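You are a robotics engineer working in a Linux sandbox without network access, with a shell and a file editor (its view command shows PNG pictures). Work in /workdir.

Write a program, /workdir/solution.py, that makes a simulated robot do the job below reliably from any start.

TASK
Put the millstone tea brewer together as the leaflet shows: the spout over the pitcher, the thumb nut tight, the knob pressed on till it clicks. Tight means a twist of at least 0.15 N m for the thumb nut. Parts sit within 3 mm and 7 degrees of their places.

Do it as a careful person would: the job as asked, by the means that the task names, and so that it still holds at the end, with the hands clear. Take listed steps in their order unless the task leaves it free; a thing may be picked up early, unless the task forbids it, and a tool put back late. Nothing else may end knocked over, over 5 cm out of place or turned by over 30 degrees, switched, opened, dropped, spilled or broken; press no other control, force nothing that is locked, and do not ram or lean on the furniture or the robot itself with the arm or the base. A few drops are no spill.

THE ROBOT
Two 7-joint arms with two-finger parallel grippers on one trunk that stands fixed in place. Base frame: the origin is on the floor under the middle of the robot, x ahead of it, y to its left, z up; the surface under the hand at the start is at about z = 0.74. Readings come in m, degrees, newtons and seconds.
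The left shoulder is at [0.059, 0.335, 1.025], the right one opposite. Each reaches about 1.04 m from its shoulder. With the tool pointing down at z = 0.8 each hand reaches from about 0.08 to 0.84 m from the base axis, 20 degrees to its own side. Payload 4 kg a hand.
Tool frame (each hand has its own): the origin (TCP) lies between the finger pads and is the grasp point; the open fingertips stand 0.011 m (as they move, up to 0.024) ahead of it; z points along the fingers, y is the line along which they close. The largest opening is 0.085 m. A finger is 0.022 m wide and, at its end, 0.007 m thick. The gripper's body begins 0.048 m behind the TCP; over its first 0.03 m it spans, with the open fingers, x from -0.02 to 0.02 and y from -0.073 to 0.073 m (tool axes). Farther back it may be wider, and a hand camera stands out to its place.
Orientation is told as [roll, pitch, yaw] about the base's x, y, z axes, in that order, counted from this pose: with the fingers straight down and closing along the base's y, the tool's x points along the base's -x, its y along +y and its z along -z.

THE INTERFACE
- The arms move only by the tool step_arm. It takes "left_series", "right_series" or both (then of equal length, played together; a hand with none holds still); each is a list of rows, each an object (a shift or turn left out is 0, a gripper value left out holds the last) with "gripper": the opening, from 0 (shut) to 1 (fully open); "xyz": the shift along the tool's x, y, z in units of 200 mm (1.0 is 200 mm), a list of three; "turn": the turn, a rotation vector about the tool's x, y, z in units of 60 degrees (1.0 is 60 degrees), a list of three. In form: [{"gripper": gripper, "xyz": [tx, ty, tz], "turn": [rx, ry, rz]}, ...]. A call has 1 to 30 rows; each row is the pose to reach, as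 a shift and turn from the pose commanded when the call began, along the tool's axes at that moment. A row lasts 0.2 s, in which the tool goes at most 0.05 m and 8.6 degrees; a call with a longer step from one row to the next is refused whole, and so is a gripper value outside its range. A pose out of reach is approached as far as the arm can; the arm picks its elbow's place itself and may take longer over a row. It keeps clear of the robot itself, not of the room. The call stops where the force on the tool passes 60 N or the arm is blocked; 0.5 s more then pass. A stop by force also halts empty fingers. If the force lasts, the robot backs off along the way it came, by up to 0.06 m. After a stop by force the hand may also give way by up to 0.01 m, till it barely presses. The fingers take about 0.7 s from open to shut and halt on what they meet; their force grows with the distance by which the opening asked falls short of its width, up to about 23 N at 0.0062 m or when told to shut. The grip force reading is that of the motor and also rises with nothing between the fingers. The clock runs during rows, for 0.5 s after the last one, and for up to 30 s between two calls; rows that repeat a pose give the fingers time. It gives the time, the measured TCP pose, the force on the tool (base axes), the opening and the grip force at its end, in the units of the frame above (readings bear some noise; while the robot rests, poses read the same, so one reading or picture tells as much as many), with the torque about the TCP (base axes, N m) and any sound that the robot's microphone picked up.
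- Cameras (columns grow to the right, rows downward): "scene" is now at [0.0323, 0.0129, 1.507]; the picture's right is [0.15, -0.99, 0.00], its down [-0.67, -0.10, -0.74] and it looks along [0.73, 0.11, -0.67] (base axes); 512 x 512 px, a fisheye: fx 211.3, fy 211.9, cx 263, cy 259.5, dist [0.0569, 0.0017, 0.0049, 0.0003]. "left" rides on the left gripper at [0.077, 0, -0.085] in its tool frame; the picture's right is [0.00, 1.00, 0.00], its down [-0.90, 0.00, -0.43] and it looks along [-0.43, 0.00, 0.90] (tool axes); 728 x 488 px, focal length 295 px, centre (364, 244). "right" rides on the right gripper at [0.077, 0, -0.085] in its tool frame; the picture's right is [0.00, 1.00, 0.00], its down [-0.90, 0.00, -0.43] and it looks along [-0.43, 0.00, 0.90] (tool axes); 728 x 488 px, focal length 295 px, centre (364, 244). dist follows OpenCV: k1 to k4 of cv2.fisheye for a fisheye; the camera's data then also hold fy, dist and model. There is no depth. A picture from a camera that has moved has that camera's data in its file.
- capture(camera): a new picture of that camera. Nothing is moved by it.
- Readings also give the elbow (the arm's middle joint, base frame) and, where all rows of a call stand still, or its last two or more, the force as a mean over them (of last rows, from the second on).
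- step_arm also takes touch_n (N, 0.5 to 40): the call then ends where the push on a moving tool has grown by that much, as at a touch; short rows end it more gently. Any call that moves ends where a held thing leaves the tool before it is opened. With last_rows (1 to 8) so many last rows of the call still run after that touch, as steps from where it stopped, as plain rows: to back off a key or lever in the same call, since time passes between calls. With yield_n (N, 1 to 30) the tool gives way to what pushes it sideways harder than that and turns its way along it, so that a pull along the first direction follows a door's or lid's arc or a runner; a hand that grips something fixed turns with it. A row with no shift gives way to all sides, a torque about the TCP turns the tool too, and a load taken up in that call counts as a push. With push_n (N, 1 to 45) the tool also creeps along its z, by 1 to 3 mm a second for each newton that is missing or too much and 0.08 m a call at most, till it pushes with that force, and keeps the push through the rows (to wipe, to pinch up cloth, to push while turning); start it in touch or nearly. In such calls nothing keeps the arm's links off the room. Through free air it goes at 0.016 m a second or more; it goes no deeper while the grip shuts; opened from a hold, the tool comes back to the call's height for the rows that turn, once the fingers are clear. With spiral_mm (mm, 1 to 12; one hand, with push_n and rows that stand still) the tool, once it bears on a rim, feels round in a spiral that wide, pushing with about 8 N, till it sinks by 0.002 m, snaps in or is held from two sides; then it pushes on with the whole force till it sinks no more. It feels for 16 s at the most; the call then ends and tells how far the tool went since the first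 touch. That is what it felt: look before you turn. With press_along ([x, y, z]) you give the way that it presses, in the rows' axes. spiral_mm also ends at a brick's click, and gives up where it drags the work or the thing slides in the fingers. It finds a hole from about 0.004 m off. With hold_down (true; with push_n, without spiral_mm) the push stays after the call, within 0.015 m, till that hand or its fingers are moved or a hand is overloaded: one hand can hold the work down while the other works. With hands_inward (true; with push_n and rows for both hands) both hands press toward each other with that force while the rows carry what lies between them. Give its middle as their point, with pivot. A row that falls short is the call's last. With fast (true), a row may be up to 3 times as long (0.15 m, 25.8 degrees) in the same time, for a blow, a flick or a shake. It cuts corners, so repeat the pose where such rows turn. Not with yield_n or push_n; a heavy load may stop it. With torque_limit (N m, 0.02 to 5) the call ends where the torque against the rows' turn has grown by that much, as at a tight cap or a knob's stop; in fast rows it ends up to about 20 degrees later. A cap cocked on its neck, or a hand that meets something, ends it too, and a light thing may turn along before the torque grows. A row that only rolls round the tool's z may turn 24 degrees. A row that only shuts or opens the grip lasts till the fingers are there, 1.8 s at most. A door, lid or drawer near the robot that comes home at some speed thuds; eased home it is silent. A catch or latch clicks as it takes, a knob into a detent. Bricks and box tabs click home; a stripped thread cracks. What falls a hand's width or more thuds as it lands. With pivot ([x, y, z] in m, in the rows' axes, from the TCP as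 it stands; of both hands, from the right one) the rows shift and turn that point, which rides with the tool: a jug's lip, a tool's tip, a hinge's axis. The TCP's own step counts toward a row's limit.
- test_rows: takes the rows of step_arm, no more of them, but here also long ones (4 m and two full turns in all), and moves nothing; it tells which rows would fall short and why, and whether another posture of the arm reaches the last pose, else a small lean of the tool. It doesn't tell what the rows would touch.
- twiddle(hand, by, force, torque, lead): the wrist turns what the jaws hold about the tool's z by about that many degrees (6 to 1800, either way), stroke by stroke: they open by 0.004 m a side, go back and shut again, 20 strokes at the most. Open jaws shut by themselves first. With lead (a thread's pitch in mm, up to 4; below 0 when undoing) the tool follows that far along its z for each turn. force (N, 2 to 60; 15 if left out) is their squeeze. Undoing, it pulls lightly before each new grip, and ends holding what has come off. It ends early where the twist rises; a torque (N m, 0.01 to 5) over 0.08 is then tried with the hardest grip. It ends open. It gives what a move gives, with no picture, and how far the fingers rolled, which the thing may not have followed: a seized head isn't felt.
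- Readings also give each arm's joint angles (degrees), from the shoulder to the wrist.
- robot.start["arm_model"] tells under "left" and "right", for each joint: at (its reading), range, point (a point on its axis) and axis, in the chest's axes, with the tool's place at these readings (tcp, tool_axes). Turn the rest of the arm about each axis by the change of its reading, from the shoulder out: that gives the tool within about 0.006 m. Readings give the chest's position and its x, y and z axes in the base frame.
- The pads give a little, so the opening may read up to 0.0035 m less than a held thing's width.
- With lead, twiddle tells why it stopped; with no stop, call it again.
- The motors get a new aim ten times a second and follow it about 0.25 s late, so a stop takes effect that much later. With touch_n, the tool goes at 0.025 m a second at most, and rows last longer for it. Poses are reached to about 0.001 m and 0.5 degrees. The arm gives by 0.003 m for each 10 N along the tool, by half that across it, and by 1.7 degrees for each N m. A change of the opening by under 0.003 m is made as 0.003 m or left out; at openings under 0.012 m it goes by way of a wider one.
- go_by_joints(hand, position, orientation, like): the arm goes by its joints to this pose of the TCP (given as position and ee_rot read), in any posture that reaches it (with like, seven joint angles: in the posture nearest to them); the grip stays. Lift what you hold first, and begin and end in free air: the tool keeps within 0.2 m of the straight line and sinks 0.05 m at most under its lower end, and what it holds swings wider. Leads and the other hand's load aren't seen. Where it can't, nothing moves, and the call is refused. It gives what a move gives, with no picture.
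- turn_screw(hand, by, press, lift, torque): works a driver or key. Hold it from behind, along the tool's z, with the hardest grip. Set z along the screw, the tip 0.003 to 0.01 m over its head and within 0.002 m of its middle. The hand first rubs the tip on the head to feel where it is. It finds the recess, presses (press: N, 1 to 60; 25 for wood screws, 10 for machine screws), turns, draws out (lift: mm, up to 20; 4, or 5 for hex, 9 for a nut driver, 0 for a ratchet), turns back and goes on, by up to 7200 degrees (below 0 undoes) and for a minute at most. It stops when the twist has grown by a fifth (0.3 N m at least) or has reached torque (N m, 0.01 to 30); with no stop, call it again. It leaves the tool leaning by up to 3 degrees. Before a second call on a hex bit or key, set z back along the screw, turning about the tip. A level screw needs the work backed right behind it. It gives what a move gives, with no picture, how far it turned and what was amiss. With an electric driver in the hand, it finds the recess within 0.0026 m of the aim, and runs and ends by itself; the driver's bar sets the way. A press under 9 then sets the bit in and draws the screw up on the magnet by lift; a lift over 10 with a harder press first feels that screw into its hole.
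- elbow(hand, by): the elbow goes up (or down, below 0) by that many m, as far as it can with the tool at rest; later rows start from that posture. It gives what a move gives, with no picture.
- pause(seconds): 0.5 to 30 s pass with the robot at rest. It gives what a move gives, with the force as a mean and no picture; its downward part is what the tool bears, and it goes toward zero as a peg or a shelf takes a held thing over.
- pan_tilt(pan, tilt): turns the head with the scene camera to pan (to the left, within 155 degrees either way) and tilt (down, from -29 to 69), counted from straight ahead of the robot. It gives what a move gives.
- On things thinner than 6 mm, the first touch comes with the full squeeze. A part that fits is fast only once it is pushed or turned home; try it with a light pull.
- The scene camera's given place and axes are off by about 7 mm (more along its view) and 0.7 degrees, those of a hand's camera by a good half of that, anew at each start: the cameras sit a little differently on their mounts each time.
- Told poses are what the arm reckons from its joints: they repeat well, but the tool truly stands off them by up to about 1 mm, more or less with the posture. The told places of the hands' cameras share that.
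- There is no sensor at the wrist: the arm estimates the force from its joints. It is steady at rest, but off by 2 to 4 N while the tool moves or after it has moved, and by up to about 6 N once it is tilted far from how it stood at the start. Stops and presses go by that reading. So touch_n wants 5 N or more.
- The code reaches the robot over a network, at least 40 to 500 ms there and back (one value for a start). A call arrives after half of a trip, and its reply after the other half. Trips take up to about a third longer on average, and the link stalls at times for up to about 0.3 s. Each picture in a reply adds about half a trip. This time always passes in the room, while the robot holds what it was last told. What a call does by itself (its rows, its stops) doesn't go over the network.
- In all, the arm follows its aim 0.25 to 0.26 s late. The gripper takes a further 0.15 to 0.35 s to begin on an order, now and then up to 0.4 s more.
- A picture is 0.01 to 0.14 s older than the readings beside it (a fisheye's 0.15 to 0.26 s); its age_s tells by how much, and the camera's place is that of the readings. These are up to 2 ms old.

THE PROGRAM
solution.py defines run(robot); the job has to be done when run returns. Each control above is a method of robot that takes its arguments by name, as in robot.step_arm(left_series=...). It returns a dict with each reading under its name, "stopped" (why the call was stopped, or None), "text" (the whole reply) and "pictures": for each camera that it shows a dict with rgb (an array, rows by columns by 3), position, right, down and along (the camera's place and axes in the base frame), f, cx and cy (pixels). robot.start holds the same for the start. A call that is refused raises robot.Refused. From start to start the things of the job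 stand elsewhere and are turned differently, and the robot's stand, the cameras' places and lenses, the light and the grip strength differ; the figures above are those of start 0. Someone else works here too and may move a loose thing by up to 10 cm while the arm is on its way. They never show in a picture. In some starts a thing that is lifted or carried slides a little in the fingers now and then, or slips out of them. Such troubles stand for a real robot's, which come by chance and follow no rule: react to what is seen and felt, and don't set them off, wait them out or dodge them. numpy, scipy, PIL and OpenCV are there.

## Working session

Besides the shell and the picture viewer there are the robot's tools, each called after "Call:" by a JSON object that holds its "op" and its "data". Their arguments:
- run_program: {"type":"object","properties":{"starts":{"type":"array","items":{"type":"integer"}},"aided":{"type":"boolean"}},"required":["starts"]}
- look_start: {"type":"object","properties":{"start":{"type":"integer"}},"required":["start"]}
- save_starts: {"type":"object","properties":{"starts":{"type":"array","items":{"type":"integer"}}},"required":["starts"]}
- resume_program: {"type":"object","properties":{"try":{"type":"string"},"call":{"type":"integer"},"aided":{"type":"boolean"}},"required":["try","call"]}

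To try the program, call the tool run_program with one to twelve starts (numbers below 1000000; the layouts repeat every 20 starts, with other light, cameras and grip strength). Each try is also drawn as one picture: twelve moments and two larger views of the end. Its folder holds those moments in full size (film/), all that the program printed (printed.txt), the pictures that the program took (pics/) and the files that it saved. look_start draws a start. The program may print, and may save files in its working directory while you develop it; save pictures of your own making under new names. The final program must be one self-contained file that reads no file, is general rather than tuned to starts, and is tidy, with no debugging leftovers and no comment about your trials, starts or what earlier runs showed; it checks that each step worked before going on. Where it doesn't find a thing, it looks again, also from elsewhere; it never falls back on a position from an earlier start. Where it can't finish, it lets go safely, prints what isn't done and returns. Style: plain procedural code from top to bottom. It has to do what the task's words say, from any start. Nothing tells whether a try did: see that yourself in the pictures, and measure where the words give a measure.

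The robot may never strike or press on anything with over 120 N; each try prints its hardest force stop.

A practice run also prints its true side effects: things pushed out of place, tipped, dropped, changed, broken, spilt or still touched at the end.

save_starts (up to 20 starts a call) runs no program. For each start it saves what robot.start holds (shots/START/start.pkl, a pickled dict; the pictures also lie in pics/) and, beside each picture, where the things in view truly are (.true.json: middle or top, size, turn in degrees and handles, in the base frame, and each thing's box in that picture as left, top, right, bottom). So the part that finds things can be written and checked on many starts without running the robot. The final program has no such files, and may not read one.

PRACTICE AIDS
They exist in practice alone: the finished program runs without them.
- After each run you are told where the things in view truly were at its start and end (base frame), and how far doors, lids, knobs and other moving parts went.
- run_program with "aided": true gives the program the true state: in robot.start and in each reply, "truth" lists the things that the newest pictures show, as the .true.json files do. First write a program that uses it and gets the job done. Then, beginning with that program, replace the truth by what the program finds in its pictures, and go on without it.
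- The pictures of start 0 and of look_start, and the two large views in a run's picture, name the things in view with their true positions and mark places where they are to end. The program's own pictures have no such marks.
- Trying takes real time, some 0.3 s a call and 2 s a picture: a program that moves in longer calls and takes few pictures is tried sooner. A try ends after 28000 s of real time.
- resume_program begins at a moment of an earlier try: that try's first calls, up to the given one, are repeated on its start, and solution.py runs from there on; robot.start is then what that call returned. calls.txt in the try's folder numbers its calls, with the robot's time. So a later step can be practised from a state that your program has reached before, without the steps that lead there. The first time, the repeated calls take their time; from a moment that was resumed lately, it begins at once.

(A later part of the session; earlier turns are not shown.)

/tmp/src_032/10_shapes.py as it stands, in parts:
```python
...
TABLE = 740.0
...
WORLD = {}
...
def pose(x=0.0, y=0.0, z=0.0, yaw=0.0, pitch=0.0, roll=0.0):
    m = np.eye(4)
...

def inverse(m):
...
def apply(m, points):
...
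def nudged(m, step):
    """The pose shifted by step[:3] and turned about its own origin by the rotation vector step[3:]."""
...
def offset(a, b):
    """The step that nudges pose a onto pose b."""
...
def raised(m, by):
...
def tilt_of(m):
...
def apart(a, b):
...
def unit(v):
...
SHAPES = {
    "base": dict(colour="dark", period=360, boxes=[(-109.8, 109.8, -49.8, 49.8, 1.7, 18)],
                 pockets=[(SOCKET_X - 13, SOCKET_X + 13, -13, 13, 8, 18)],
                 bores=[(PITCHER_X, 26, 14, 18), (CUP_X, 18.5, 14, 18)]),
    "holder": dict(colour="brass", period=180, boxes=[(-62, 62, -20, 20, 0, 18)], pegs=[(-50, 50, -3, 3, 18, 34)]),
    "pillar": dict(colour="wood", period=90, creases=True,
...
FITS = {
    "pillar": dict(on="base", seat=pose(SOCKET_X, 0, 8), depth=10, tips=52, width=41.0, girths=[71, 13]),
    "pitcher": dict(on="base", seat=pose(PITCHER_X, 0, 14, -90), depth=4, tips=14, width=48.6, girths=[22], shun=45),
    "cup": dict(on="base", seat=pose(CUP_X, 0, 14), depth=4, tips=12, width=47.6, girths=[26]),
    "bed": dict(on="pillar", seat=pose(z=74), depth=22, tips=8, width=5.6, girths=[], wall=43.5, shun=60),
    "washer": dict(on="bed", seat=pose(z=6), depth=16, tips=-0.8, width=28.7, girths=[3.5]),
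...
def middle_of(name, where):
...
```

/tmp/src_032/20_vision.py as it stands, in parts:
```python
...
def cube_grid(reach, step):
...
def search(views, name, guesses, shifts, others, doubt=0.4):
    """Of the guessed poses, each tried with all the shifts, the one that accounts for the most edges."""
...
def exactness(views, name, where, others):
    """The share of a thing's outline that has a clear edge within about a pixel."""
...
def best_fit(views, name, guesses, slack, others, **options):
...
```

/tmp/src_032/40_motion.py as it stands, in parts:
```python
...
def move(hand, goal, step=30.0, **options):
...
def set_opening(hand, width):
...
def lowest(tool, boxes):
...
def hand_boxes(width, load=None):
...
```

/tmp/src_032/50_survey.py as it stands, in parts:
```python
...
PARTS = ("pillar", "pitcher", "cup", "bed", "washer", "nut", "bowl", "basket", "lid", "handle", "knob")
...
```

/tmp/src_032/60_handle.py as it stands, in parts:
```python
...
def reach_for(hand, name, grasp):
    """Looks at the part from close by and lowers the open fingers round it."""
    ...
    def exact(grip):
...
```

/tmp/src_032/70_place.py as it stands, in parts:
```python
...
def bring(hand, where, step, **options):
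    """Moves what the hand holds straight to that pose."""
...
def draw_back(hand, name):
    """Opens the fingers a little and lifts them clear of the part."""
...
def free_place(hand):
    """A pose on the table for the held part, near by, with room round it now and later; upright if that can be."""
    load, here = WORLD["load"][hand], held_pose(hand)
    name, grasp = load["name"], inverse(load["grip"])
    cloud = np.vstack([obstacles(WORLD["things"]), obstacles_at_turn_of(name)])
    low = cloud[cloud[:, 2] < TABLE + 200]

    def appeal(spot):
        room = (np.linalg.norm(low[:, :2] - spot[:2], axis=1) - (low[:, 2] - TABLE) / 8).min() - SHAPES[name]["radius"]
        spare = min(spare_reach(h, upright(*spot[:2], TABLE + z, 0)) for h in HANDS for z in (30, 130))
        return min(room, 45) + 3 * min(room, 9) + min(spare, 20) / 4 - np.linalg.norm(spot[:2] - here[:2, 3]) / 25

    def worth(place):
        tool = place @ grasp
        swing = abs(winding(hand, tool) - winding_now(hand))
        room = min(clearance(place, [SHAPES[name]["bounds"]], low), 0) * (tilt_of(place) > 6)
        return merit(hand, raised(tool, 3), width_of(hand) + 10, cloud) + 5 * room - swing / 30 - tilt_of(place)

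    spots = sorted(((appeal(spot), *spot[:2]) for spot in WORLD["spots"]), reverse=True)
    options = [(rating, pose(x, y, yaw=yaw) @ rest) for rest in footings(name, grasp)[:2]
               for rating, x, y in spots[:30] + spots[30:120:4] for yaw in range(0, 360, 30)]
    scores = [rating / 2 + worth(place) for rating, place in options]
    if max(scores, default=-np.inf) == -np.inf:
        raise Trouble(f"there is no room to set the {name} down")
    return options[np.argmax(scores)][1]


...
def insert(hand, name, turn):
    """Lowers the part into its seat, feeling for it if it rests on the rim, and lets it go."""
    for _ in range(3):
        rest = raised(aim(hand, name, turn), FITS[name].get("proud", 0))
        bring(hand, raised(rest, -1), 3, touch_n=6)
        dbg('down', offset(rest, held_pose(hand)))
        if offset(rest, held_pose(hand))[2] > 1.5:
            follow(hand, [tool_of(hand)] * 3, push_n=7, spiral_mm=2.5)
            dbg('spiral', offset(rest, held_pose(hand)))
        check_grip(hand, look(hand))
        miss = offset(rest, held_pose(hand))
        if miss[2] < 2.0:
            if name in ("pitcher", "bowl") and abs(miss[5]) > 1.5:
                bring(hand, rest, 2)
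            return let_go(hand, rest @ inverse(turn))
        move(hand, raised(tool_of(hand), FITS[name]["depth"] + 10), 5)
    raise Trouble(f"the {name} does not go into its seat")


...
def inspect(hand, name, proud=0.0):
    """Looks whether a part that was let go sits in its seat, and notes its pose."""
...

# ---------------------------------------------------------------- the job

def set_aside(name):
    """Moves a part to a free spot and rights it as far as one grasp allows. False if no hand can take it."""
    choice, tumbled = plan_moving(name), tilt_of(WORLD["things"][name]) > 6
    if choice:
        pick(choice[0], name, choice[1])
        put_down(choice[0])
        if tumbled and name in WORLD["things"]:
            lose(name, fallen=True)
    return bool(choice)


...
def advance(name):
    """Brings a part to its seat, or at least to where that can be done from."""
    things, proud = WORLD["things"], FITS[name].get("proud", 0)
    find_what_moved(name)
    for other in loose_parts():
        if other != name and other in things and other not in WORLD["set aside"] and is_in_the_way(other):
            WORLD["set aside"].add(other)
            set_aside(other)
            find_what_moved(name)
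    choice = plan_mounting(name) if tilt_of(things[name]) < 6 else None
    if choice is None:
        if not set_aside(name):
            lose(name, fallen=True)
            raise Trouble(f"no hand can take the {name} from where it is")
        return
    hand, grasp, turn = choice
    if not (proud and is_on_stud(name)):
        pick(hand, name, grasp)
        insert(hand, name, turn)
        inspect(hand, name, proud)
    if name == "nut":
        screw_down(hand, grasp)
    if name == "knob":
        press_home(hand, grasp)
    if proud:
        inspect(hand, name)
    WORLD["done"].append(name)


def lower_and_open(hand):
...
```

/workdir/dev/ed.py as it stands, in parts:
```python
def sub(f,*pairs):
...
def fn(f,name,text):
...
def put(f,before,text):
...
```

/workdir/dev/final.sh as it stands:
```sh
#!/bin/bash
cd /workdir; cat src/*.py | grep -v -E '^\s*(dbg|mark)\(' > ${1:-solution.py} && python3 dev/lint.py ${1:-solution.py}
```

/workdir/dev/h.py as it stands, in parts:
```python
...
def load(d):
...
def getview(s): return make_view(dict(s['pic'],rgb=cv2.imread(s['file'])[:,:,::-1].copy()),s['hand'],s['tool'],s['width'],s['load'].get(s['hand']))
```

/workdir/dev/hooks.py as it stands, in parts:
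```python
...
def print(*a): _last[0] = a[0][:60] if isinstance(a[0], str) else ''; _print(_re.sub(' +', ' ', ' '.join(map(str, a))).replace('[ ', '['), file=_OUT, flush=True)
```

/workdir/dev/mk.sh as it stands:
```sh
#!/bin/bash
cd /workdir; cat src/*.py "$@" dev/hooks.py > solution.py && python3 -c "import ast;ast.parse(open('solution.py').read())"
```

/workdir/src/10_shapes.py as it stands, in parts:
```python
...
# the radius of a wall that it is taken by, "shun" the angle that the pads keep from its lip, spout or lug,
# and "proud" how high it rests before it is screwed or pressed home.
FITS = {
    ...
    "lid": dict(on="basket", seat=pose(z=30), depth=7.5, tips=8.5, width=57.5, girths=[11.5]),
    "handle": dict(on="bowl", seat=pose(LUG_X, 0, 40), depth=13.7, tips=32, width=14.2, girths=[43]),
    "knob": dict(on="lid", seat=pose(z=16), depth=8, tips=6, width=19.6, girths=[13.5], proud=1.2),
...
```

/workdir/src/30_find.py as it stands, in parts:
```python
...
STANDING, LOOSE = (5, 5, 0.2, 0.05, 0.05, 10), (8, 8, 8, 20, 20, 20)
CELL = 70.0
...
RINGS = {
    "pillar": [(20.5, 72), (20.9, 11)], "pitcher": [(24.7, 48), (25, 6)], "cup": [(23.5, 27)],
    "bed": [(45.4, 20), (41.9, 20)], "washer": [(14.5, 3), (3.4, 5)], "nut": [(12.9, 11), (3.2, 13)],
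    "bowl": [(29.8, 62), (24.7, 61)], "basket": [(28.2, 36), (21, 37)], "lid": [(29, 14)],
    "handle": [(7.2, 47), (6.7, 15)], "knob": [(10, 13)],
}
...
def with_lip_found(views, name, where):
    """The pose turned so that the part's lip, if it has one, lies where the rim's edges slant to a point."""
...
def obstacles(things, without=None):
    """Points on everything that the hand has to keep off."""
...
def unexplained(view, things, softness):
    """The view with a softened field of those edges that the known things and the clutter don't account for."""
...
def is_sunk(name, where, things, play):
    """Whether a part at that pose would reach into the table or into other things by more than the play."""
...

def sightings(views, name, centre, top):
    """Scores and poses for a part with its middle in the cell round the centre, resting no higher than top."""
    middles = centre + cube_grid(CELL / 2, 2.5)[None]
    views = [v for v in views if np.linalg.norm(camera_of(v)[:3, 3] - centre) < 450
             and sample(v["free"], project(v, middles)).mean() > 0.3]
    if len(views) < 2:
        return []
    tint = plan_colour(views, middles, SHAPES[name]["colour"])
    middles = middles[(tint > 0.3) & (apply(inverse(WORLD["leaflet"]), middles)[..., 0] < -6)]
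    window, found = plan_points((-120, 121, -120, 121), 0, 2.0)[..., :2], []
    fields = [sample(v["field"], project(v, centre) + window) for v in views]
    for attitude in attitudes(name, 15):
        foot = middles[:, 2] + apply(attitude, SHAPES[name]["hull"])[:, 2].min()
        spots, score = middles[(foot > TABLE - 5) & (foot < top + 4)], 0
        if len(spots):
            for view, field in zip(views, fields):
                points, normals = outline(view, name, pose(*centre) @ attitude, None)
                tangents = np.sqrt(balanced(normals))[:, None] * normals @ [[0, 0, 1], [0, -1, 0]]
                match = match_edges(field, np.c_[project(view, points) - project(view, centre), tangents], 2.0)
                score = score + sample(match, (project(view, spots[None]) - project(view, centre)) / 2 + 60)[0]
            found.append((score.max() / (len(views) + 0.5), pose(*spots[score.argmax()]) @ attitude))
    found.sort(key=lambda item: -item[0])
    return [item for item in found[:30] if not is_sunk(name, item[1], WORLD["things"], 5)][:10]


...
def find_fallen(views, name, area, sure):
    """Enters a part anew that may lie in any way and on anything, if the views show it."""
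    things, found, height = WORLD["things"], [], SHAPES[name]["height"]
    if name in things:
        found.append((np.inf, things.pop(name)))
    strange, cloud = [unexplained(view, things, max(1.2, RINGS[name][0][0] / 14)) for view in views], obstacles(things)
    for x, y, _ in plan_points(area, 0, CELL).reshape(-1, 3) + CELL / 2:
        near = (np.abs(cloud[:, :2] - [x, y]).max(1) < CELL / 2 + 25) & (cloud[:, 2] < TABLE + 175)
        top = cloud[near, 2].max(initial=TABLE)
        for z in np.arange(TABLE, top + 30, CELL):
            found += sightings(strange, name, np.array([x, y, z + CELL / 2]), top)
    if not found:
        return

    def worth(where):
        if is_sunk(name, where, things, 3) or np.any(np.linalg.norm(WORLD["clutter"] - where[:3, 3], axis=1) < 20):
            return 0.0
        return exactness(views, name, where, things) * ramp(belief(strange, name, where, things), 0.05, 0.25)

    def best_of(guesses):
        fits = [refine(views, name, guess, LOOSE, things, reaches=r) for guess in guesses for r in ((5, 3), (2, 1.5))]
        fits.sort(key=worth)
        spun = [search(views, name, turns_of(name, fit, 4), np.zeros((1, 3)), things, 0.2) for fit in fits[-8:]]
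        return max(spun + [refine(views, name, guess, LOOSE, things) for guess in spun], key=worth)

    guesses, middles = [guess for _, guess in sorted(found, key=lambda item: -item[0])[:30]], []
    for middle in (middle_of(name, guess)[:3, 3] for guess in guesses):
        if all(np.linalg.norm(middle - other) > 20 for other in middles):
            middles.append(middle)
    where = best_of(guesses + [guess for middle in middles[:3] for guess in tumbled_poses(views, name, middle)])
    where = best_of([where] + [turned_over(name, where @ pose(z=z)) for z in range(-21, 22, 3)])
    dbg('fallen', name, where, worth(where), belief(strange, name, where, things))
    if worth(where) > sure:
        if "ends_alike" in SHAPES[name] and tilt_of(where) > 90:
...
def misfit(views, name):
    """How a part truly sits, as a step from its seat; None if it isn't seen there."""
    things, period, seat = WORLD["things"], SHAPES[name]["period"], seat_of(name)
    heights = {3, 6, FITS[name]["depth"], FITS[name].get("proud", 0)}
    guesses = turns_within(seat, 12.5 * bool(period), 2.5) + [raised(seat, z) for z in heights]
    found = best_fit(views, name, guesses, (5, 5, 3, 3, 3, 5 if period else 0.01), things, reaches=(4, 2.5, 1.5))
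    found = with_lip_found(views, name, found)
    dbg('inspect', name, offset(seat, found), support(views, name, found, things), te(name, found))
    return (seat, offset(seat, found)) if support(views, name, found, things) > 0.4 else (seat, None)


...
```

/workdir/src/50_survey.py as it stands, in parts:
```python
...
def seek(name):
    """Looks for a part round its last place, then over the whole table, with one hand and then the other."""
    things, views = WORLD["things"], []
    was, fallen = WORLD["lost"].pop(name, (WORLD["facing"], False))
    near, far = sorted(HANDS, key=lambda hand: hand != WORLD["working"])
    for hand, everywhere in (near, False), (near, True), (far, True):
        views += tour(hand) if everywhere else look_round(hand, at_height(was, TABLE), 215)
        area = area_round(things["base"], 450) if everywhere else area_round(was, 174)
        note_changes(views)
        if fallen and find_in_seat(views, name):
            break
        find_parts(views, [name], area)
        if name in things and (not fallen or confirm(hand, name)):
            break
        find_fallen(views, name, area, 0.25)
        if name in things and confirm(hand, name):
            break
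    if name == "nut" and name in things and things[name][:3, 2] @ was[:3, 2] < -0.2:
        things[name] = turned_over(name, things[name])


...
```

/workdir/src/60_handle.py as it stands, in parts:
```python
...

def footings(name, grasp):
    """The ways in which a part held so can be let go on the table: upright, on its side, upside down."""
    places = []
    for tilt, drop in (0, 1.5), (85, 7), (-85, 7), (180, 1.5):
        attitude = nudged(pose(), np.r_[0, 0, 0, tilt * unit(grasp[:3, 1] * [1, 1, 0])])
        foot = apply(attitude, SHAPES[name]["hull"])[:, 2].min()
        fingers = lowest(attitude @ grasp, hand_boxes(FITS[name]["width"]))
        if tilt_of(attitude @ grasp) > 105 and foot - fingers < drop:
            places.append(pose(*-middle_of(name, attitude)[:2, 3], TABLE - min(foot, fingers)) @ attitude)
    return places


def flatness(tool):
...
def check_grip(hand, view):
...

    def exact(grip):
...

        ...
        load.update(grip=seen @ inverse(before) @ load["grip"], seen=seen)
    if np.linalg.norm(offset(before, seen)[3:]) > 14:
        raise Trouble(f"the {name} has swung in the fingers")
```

```bash
cd /workdir && python3 - <<'E'
import sys; sys.path.insert(0,'dev')
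from ed import *
sub('60','''    if np.linalg.norm(offset(before, seen)[3:]) > 14:''','''    if np.linalg.norm(offset(before, seen)[3:]) > 14 or exact(seen) < 0.33 * load["exact"]:''')
fn('60','footings','''
def footings(name, grasp):
    """The ways in which a part held so can be let go on the table: upright, on its side, upside down."""
    places, squat = [], SHAPES[name]["height"] < 0.55 * FITS[name]["width"]
    for tilt, drop in (0, 7 if squat else 1.5), (85, 7), (-85, 7), (180, 1.5):
        attitude = nudged(pose(), np.r_[0, 0, 0, tilt * unit(grasp[:3, 1] * [1, 1, 0])])
        foot = apply(attitude, SHAPES[name]["hull"])[:, 2].min()
        fingers = lowest(attitude @ grasp, hand_boxes(FITS[name]["width"]))
        if tilt_of(attitude @ grasp) > 105 and foot - fingers < drop:
            places.append(pose(*-middle_of(name, attitude)[:2, 3], TABLE - min(foot, fingers)) @ attitude)
    return places
''')
sub('50','''    if name == "nut" and name in things and things[name][:3, 2] @ was[:3, 2] < -0.2:''','''    if "ends_alike" in SHAPES[name] and name in things and things[name][:3, 2] @ was[:3, 2] < -0.2:''')
sub('70','''        bring(hand, raised(rest, -1), 3, touch_n=6)
''','''        bring(hand, raised(rest, FITS[name].get("short", -1)), 3, touch_n=6)
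''','''    if proud:
        inspect(hand, name)
''','''    if proud:
        inspect(hand, name)
    if name == "knob":
        centre_lid(hand, grasp)
''')
put('70','set_aside','''
def centre_lid(hand, grasp):
    """Shifts the lid by its knob onto the pillar's axis where the play of bowl, basket and lid has added up."""
    things = WORLD["things"]
    for _ in range(2):
        if apart(things["knob"], things["nut"]) > 1.4:
            reach_for(hand, "knob", grasp)
            set_opening(hand, 0)
            move(hand, pose(*offset(things["knob"], things["nut"])[:2]) @ things["knob"] @ grasp, 1)
            draw_back(hand, "knob")
            inspect(hand, "knob")
''')
s=open('src/70_place.py').read()
h="# ---------------------------------------------------------------- the job\n\n"
s=s.replace(h,'').replace("def set_aside(",h+"def set_aside(")
open('src/70_place.py','w').write(s)
sub('10','''width=14.2, girths=[43]),''','''width=14.2, girths=[43], short=0.5),''',
'''# and "proud" how high it rests before it is screwed or pressed home.''','''# "proud" how high it rests before it is screwed or pressed home, and "short" how high it is let go where a push
# would rock the brewer.''')
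E
cat dev/t32.py; grep -h "inspect \(knob\|lid\|nut\|bowl\|basket\)\|relocate \(nut\|knob\|lid\)" runs/032_start17/dbg.txt | tail -22; cat /tmp/a.txt /tmp/b.txt
```

```text
exec(open('/workdir/dev/h.py').read())
for a in sys.argv[1:]:
    d,name=a.split(':'); d='runs/'+d.replace('_','_start'); L=load(d)
    w=WORLD['things'][name]=WORLD['lost'][name][0]; WORLD['tried']=[]
    t=time.time(); c=plan_moving(name)
    if not c: print(a,None,time.time()-t); continue
    hand,g=c; tool=w@g; ft=[round(tilt_of(p)) for p in footings(name,g)]; op=opening_for(tool,name)-FITS[name]['width']
    WORLD['things'].pop(name); WORLD['load']={hand:dict(name=name,grip=inverse(g))}
    tool_of=lambda h:tool; width_of=lambda h:FITS[name]['width']; winding_now=lambda h:winding(h,tool)
    t1=time.time(); p=free_place(hand)
    print(a,hand,'lean',round(180-tilt_of(tool)),'roll',round(np.degrees(np.arcsin(tool[2,1]))),'pad',apply(inverse(g),[0,0,(FITS[name]['girths']+[0])[0]])-[0,0,reach_of_tips(FITS[name]['width'])],ft,'play',round(op),'->',p[:3,3].round(),round(tilt_of(p)),round(180-tilt_of(p@g)),round(t1-t),round(time.time()-t1))
#416 v86 relocate nut [515.3 219.4 838.6 -90. 0. ] 0.89 [-0.1 -0. -0. ] TE [-0.3 -0.4 -0.2] t0 y0
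#424 v88 relocate nut [515.5 219.6 838.7 -90. 0. ] 0.87 [0.2 0.2 -0. ] TE [-0.5 -0.6 -0.3] t0 y0
#444 v90 inspect nut [0.2 0.2 -0.9 0.2 -2. 0. ] 0.89 TE [-1. -0.5 0.3] t0 y-0
#444 v90 relocate nut [515.7 219.1 833. -90. 0. ] 0.89 [-0.5 -0.4 0. ] TE [-0.7 -0.1 -0.6] t0 y-0
#482 v97 inspect bowl [-0.1 -0.3 18. -0.6 -0.1 -0. ] 0.04 TE [94.5 -250.7 -105.9] t180 y-149
#539 v109 inspect bowl [-0.9 0.7 0.3 0.4 0.1 10.2] 0.06 TE [-91.8 86.1 -94.4] t90 y-120
#597 v121 inspect bowl [0.3 -0.7 17.6 0.3 0.2 0. ] 0.06 TE [47.9 -314.8 -105.6] t0 y-121
#637 v130 relocate nut [515.7 218.8 833. -90. 0. ] 0.83 [0. -0.3 0. ] TE [-0.7 0.2 -0.6] t0 y-0
#651 v133 inspect bowl [0.1 -0. 0.4 -0.1 -0.4 0.3] 0.77 TE [-0.5 0.6 -0.3] t0 y-0
#688 v141 inspect basket [1.8 -0.5 0.3 -0.4 -1. 0. ] 0.84 TE [-0.9 0.1 -0.9] t0 y-0
#696 v143 relocate lid [449.8 -143.2 739.9 -5.5 0. ] 0.73 [-0.1 0.2 -0. ] TE [-0.8 -0.8 0.1] t0 y0
#725 v149 inspect lid [-0.1 -0.7 -0.4 -0.1 0.2 -0. ] 0.74 TE [-0.4 -0.5 0.4] t0 y0
#725 v149 relocate lid [516.4 218.5 891.9 -90. 0. ] 0.73 [0.1 0. -0. ] TE [-0.4 -0.5 0.1] t0 y0
#773 v159 relocate knob [510.7 11.8 740. -60. 0. ] 0.81 [0.7 1.4 0. ] TE [-0.7 -0.8 0. ] t0 y-0
#788 v162 relocate lid [517.2 218.1 892. -90. 0. ] 0.76 [0.7 -0.5 -0. ] TE [-0.2 -0.1 0. ] t0 y0
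#802 v165 inspect knob [0.9 -0.8 2. -0.2 -0.4 0. ] 0.81 TE [0. -0.3 -1. ] t0 y0
#802 v165 relocate knob [517.8 217.5 909.2 -90. 0. ] 0.81 [-0.2 0.3 -0. ] TE [0.2 -0.5 -0.2] t0 y-0
#813 v167 inspect knob [0.9 -0.4 0.4 0.2 -0.2 -0. ] 0.81 TE [-0.1 -0.6 -0.4] t0 y0
#813 v167 relocate knob [518.1 217.6 908. -90. 0. ] 0.8 [-0. 0. -0.] TE [-0.1 -0.6 -0. ] t0 y0
#829 v171 inspect bowl [0.9 0.1 1.4 0.7 -0.4 2. ] 0.74 TE [0. -0. -1.5] t0 y0
#829 v171 inspect lid [1.7 -2.2 0.4 -0.5 0.4 0. ] 0.78 TE [-0.1 -0.1 -0.4] t0 y0
#829 v171 inspect knob [0.9 -1.3 1.1 -0.5 0.2 0. ] 0.78 TE [-0. 0.1 -1.1] t0 y-0
```

```bash
cd /workdir && sleep 400; cat /tmp/a.txt /tmp/b.txt; ps aux | grep "python3 dev" | head; grep -l marks dev/*
```

```text
75 032_start23 131 handle ok e0 t 89 88 w0.67 off28 46s
73 032_start22 56 washer ok e2 t 180 0 w0.68 off140 82s
71 032_start21 63 nut ok e0 t 24 23 w0.77 off3 31s
69 032_start20 89 bowl BAD e999 t 90  w0.00 off130 143s
67 032_start19 171 washer ok e3 t 90 88 w0.45 off4 71s
74 032_start23 92 basket ok e0 t 37 38 w0.63 off18 108s
72 032_start22 46 washer BAD e183 t 180 88 w0.36 off27 100s
70 032_start21 46 washer BAD e212 t 0 87 w0.43 off1 79s
68 032_start19 183 washer ok e1 t 90 88 w0.54 off3 66s
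66 032_start19 159 washer ok e2 t 90 88 w0.47 off2 76s
agent     8747  0.0  0.0   4320  2652 ?        S    13:32   0:00 grep python3 dev
dev/hooks.py
dev/t17.py
dev/t43.py
```

```bash
cd /workdir && ps aux | grep "t46" | head -3; grep -h -A7 "LIES T:washer" runs/032_start2[12]/dbg.txt | cut -c1-150; cat /tmp/a.txt /tmp/b.txt | wc -l
```

```text
agent     8876  0.0  0.0   4320  2664 ?        S    13:33   0:00 grep t46
#215 v45 LIES T:washer [462 75 828] y137 t0
the washer slipped from the fingers; trying again
#234 v49 inspect washer [-0.6 -0. -1.4 -0.3 -0.2 0. ] 0.9 TE [-0.3 1. 0.8] t0 y-0
#242 v51 relocate washer [462.3 74. 826.6 -36.5 0.4] 0.8 [-0.1 -0. -0. ] TE [-0.3 1. 0.8] t0 y-0
#249 v52 grip washer 28.1 [-1.1 0. 2.1 -0.1 0.1 -0.2] [0.1 0. -0.4 -0. -0.7 0. ] 0.44 [462.2 74.1 849.5 153.5 179.6]
#258 v54 check washer 28.1 [0.3 0. -0.4 -0.1 0.4 -0. ] 0.17 0.62 0.63 TE [0.2 0.1 0.6] t0 y0
#258 v54 relocate bed [463.1 73.8 822.1 -35.8 0. ] 0.83 [0.1 -0.2 -0.6] TE [0.2 0.3 -0.1] t0 y-0
#262 v54 down [-0.5 -0.2 -0.6 -0.2 -0. 0.1]
--
#219 v45 LIES T:washer [499 304 828] y-83 t180
the washer slipped from the fingers; trying again
#238 v49 inspect washer [-0.1 -0.7 1.9 -0.4 0.1 0. ] 0.09 TE [-3.3 28.8 -2.4] t180 y-0
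#238 v49 fallen washer [661.1 355.1 771. 98.8 79.4] 0.36 0.27
#254 v53 fallen washer [660. 352.4 786. -149.8 86.9] 0.35 0.26
#262 v55 relocate washer [661.8 356. 786. -150.5 86.9] 0.56 [1.8 3.6 -0.7] TE [-160.2 -52.1 43.8] t180 y0
the fingers did not close on the washer; trying again
#287 v59 inspect washer [-3.1 -1.7 0.1 0.1 0.3 -0. ] 0.21 TE [-0.3 29.8 -0.7] t180 y0
11
```

```bash
cd /workdir && pkill -f t46.py; python3 - <<'E'
import sys; sys.path.insert(0,'dev')
from ed import *
put('30','sightings','''
def is_off_leaflet(points):
    """Whether the points lie in front of the leaflet, whose pictures may look like parts."""
    return apply(inverse(WORLD["leaflet"]), points)[..., 0] < -10
''')
sub('30','''(tint > 0.3) & (apply(inverse(WORLD["leaflet"]), middles)[..., 0] < -6)]''','''(tint > 0.3) & is_off_leaflet(middles)]''',
'''    strange, cloud = [unexplained(view, things, max(1.2, RINGS[name][0][0] / 14)) for view in views], obstacles(things)
''','''    strange, cloud = [unexplained(view, things, max(1.2, RINGS[name][0][0] / 14)) for view in views], obstacles(things)
    cloud = cloud[is_off_leaflet(cloud) & (cloud[:, 2] < TABLE + 175)]
''','''        near = (np.abs(cloud[:, :2] - [x, y]).max(1) < CELL / 2 + 25) & (cloud[:, 2] < TABLE + 175)
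        top = cloud[near, 2].max(initial=TABLE)
''','''        top = cloud[np.abs(cloud[:, :2] - [x, y]).max(1) < CELL / 2 + 25, 2].max(initial=TABLE)
''','''            found += sightings(strange, name, np.array([x, y, z + CELL / 2]), top)
''','''            cell = sightings(strange, name, np.array([x, y, z + CELL / 2]), top)
            found += [(score * 0.95 ** rank, guess) for rank, (score, guess) in enumerate(cell)]
''','''        if is_sunk(name, where, things, 3) or np.any(np.linalg.norm(WORLD["clutter"] - where[:3, 3], axis=1) < 20):
            return 0.0
''','''        in_clutter = np.any(np.linalg.norm(WORLD["clutter"] - where[:3, 3], axis=1) < 20)
        if in_clutter or is_sunk(name, where, things, 3) or not is_off_leaflet(middle_of(name, where)[:3, 3]):
            return 0.0
''','''-item[0])[:30]], []''','''-item[0])[:40]], []''',
'''    found = with_lip_found(views, name, found)
    dbg('inspect',''','''    askew = best_fit(views, name, [search(views, name, [seat], cube_grid(9, 3), things), found], LOOSE, things,
                     reaches=(6, 4, 2.5, 1.5))
    dbg('askew', offset(found, askew), exactness(views, name, found, things), exactness(views, name, askew, things))
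    if exactness(views, name, askew, things) > exactness(views, name, found, things) + 0.12:
        found = askew
    found = with_lip_found(views, name, found)
    dbg('inspect',''')
E
cat > dev/t47.py <<'E'
import os; os.environ['OMP_NUM_THREADS']=os.environ['OPENBLAS_NUM_THREADS']='1'
exec(open('/workdir/dev/h.py').read()); cv2.setNumThreads(1)
def te(*a): return ''
D=[]
def dbg(*a): D.append(a)
for d in sys.argv[1:]:
    L=load(d); V=L['views']; jobs=[]
    for i,s in enumerate(V[:-1]):
        if s['tag'].startswith('inspect'): jobs.append(([s]+([V[i+1]] if 'inspect' in V[i+1]['tag'] else []),[n for n in PARTS if n not in s['done']][0]))
    if len(V[-1]['done'])==11: jobs+=[(V[-4:],n) for n in ("cup", "pitcher", "bed", "bowl", "lid", "handle", "knob")]
    t=time.time()
    for S,n in jobs:
        WORLD.update(things=dict(S[-1]['things']),mount=S[-1]['mount'],done=S[-1]['done']); misfit([getview(s) for s in S],n)
        a=D[-2]
        if a[3]>a[2]+0.05 or a[2]<0.3: print(d,S[-1]['n'],n,a[1].round(1),round(a[2],2),round(a[3],2),flush=True)
    print(d,len(jobs),round(time.time()-t),flush=True)
E
python3 dev/t47.py runs/032_start17 runs/024_start10[0-2] > /tmp/a.txt 2>&1 & python3 dev/t47.py runs/024_start10[4-7] > /tmp/b.txt 2>&1; wait; cat /tmp/a.txt /tmp/b.txt
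```

```text
runs/032_start17 829 cup [-9.3  3.2  4.1  5.1 14.2  4.5] 0.32 0.61
runs/032_start17 20 14
Traceback (most recent call last):
  File "/workdir/dev/t47.py", line 7, in <module>
    L=load(d); V=L['views']; jobs=[]
  File "<string>", line 42, in load
FileNotFoundError: [Errno 2] No such file or directory: 'runs/024_start100/log.pkl'
Traceback (most recent call last):
  File "/workdir/dev/t47.py", line 7, in <module>
    L=load(d); V=L['views']; jobs=[]
  File "<string>", line 42, in load
FileNotFoundError: [Errno 2] No such file or directory: 'runs/024_start104/log.pkl'
```

```bash
cd /workdir && ls runs/0[23]*/log.pkl | cut -d/ -f2 | tr '\n' ' ' | sed 's/_start/_/g'; python3 dev/t47.py runs/032_start1[3589] runs/032_start2[123] runs/023_start[0-5] > /tmp/a.txt 2>&1 & python3 dev/t47.py runs/020_start* > /tmp/b.txt 2>&1; wait; grep -h "\[" /tmp/a.txt /tmp/b.txt; cat /tmp/a.txt /tmp/b.txt | wc -l
```

```text
020_20 020_25 020_26 020_31 020_32 020_34 020_37 020_39 020_41 020_48 020_50 020_61 021_0 022_0 022_1 022_10 022_11 022_2 022_3 022_4 022_5 022_6 022_7 022_8 022_9 023_0 023_1 023_10 023_11 023_12 023_13 023_2 023_3 023_4 023_6 023_7 023_8 025_101 025_102 025_103 025_104 029_103 030_103 031_103 032_12 032_13 032_14 032_15 032_16 032_17 032_18 032_19 032_20 032_21 032_22 032_23 runs/032_start13 180 pitcher [ 1.8 -1.3  1.3 -1.1 -1.5  0.4] 0.29 0.32
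runs/032_start21 343 nut [ 0.1  0.8 -1.3  1.2 -1.5  1.2] 0.58 0.67
runs/020_start31 548 pitcher [-0.6  0.1 -2.9 -0.7  1.2  4.1] 0.35 0.41
runs/020_start37 217 pitcher [ 1.2 -1.8 -3.1 -2.7 -2.3  5.1] 0.29 0.28
runs/020_start61 137 pitcher [ 0.4  0.3 -4.9 -1.2 -1.3 -3.8] 0.31 0.41
29
```

```bash
cd /workdir && sed -i 's/exactness(views, name, found, things) + 0.12:/exactness(views, name, found, things) + 0.15:/' src/30_find.py && A=$(for f in runs/02[0-3]*/dbg.txt runs/032*/dbg.txt; do n=$(grep -B3 Stopped $f | grep -o "no hand can take the [a-z]*" | tail -1 | awk '{print $6}'); [ -n "$n" ] && echo $(echo $f | cut -d/ -f2 | sed 's/_start/_/'):$n; done); echo $A; python3 dev/t32.py $A; for r in 020 022 023; do grep -H Stopped runs/${r}_*/dbg.txt | cut -c6-100; done; (python3 dev/t46.py 'range(75,-1,-2)' > /tmp/a.txt 2>&1 &) ; (python3 dev/t46.py 'range(74,-1,-2)' > /tmp/b.txt 2>&1 &)
```

```text
020_34:washer 022_0:bowl 022_1:knob 022_10:washer 022_11:handle 022_2:nut 022_3:washer 022_4:nut 022_7:pillar 032_16:knob
020_34:washer left lean 1 roll 1 pad [-8.   0.  -4.3] [0] play 6 -> [330. 176. 741.] 0 0 3 4
022_0:bowl left lean 22 roll 0 pad [-0. -0. -4.] [85] play 10 -> [392. -56. 770.] 85 2 5 3
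022_1:knob left lean 0 roll 0 pad [-0.  0. -4.] [85] play 18 -> [344. 167. 749.] 85 3 1 6
022_10:washer right lean 22 roll 0 pad [-8.5 -0.  -1.5] [0] play 6 -> [483. 193. 740.] 0 22 2 4
022_11:handle right lean 25 roll 12 pad [ 8.5  0.  -1.5] [0, 85] play 18 -> [360. 280. 740.] 0 66 1 6
022_2:nut right lean 22 roll -7 pad [-3.  0. -3.] [0] play 6 -> [480.   8. 740.] 0 5 2 4
022_3:washer right lean 44 roll 0 pad [ 8.5  0.  -1.5] [0, 85] play 9 -> [330. 289. 740.] 0 44 2 3
022_4:nut None 1.3601841926574707
022_7:pillar left lean 11 roll 0 pad [ -0.  -0. -10.] [85, 180] play 18 -> [482. 146. 760.] 85 34 4 3
032_16:knob None 1.6812858581542969
020_start34/dbg.txt:Stopped: the washer could not be placed
022_start0/dbg.txt:Stopped: the bowl could not be placed
022_start1/dbg.txt:Stopped: the knob could not be placed
022_start10/dbg.txt:Stopped: the washer could not be placed
022_start11/dbg.txt:Stopped: the handle could not be placed
022_start2/dbg.txt:Stopped: the nut could not be placed
022_start3/dbg.txt:Stopped: the washer could not be placed
022_start4/dbg.txt:Stopped: the nut could not be placed
022_start7/dbg.txt:Stopped: the pillar could not be placed
022_start8/dbg.txt:Stopped: the basket is nowhere in sight
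023_start0/dbg.txt:Stopped: the knob could not be placed
023_start1/dbg.txt:Stopped: the knob could not be placed
023_start11/dbg.txt:Stopped: the basket is nowhere in sight
023_start12/dbg.txt:Stopped: the handle is nowhere in sight
023_start13/dbg.txt:Stopped: the basket is nowhere in sight
023_start2/dbg.txt:Stopped: the nut could not be placed
023_start3/dbg.txt:Stopped: the basket could not be placed
023_start6/dbg.txt:Stopped: the nut could not be placed
023_start7/dbg.txt:Stopped: the pitcher is nowhere in sight
```

```bash
cd /workdir && dev/final.sh && cp solution.py /tmp/final_033.py && dev/mk.sh
```

```text
unused set()
1936 lines
```

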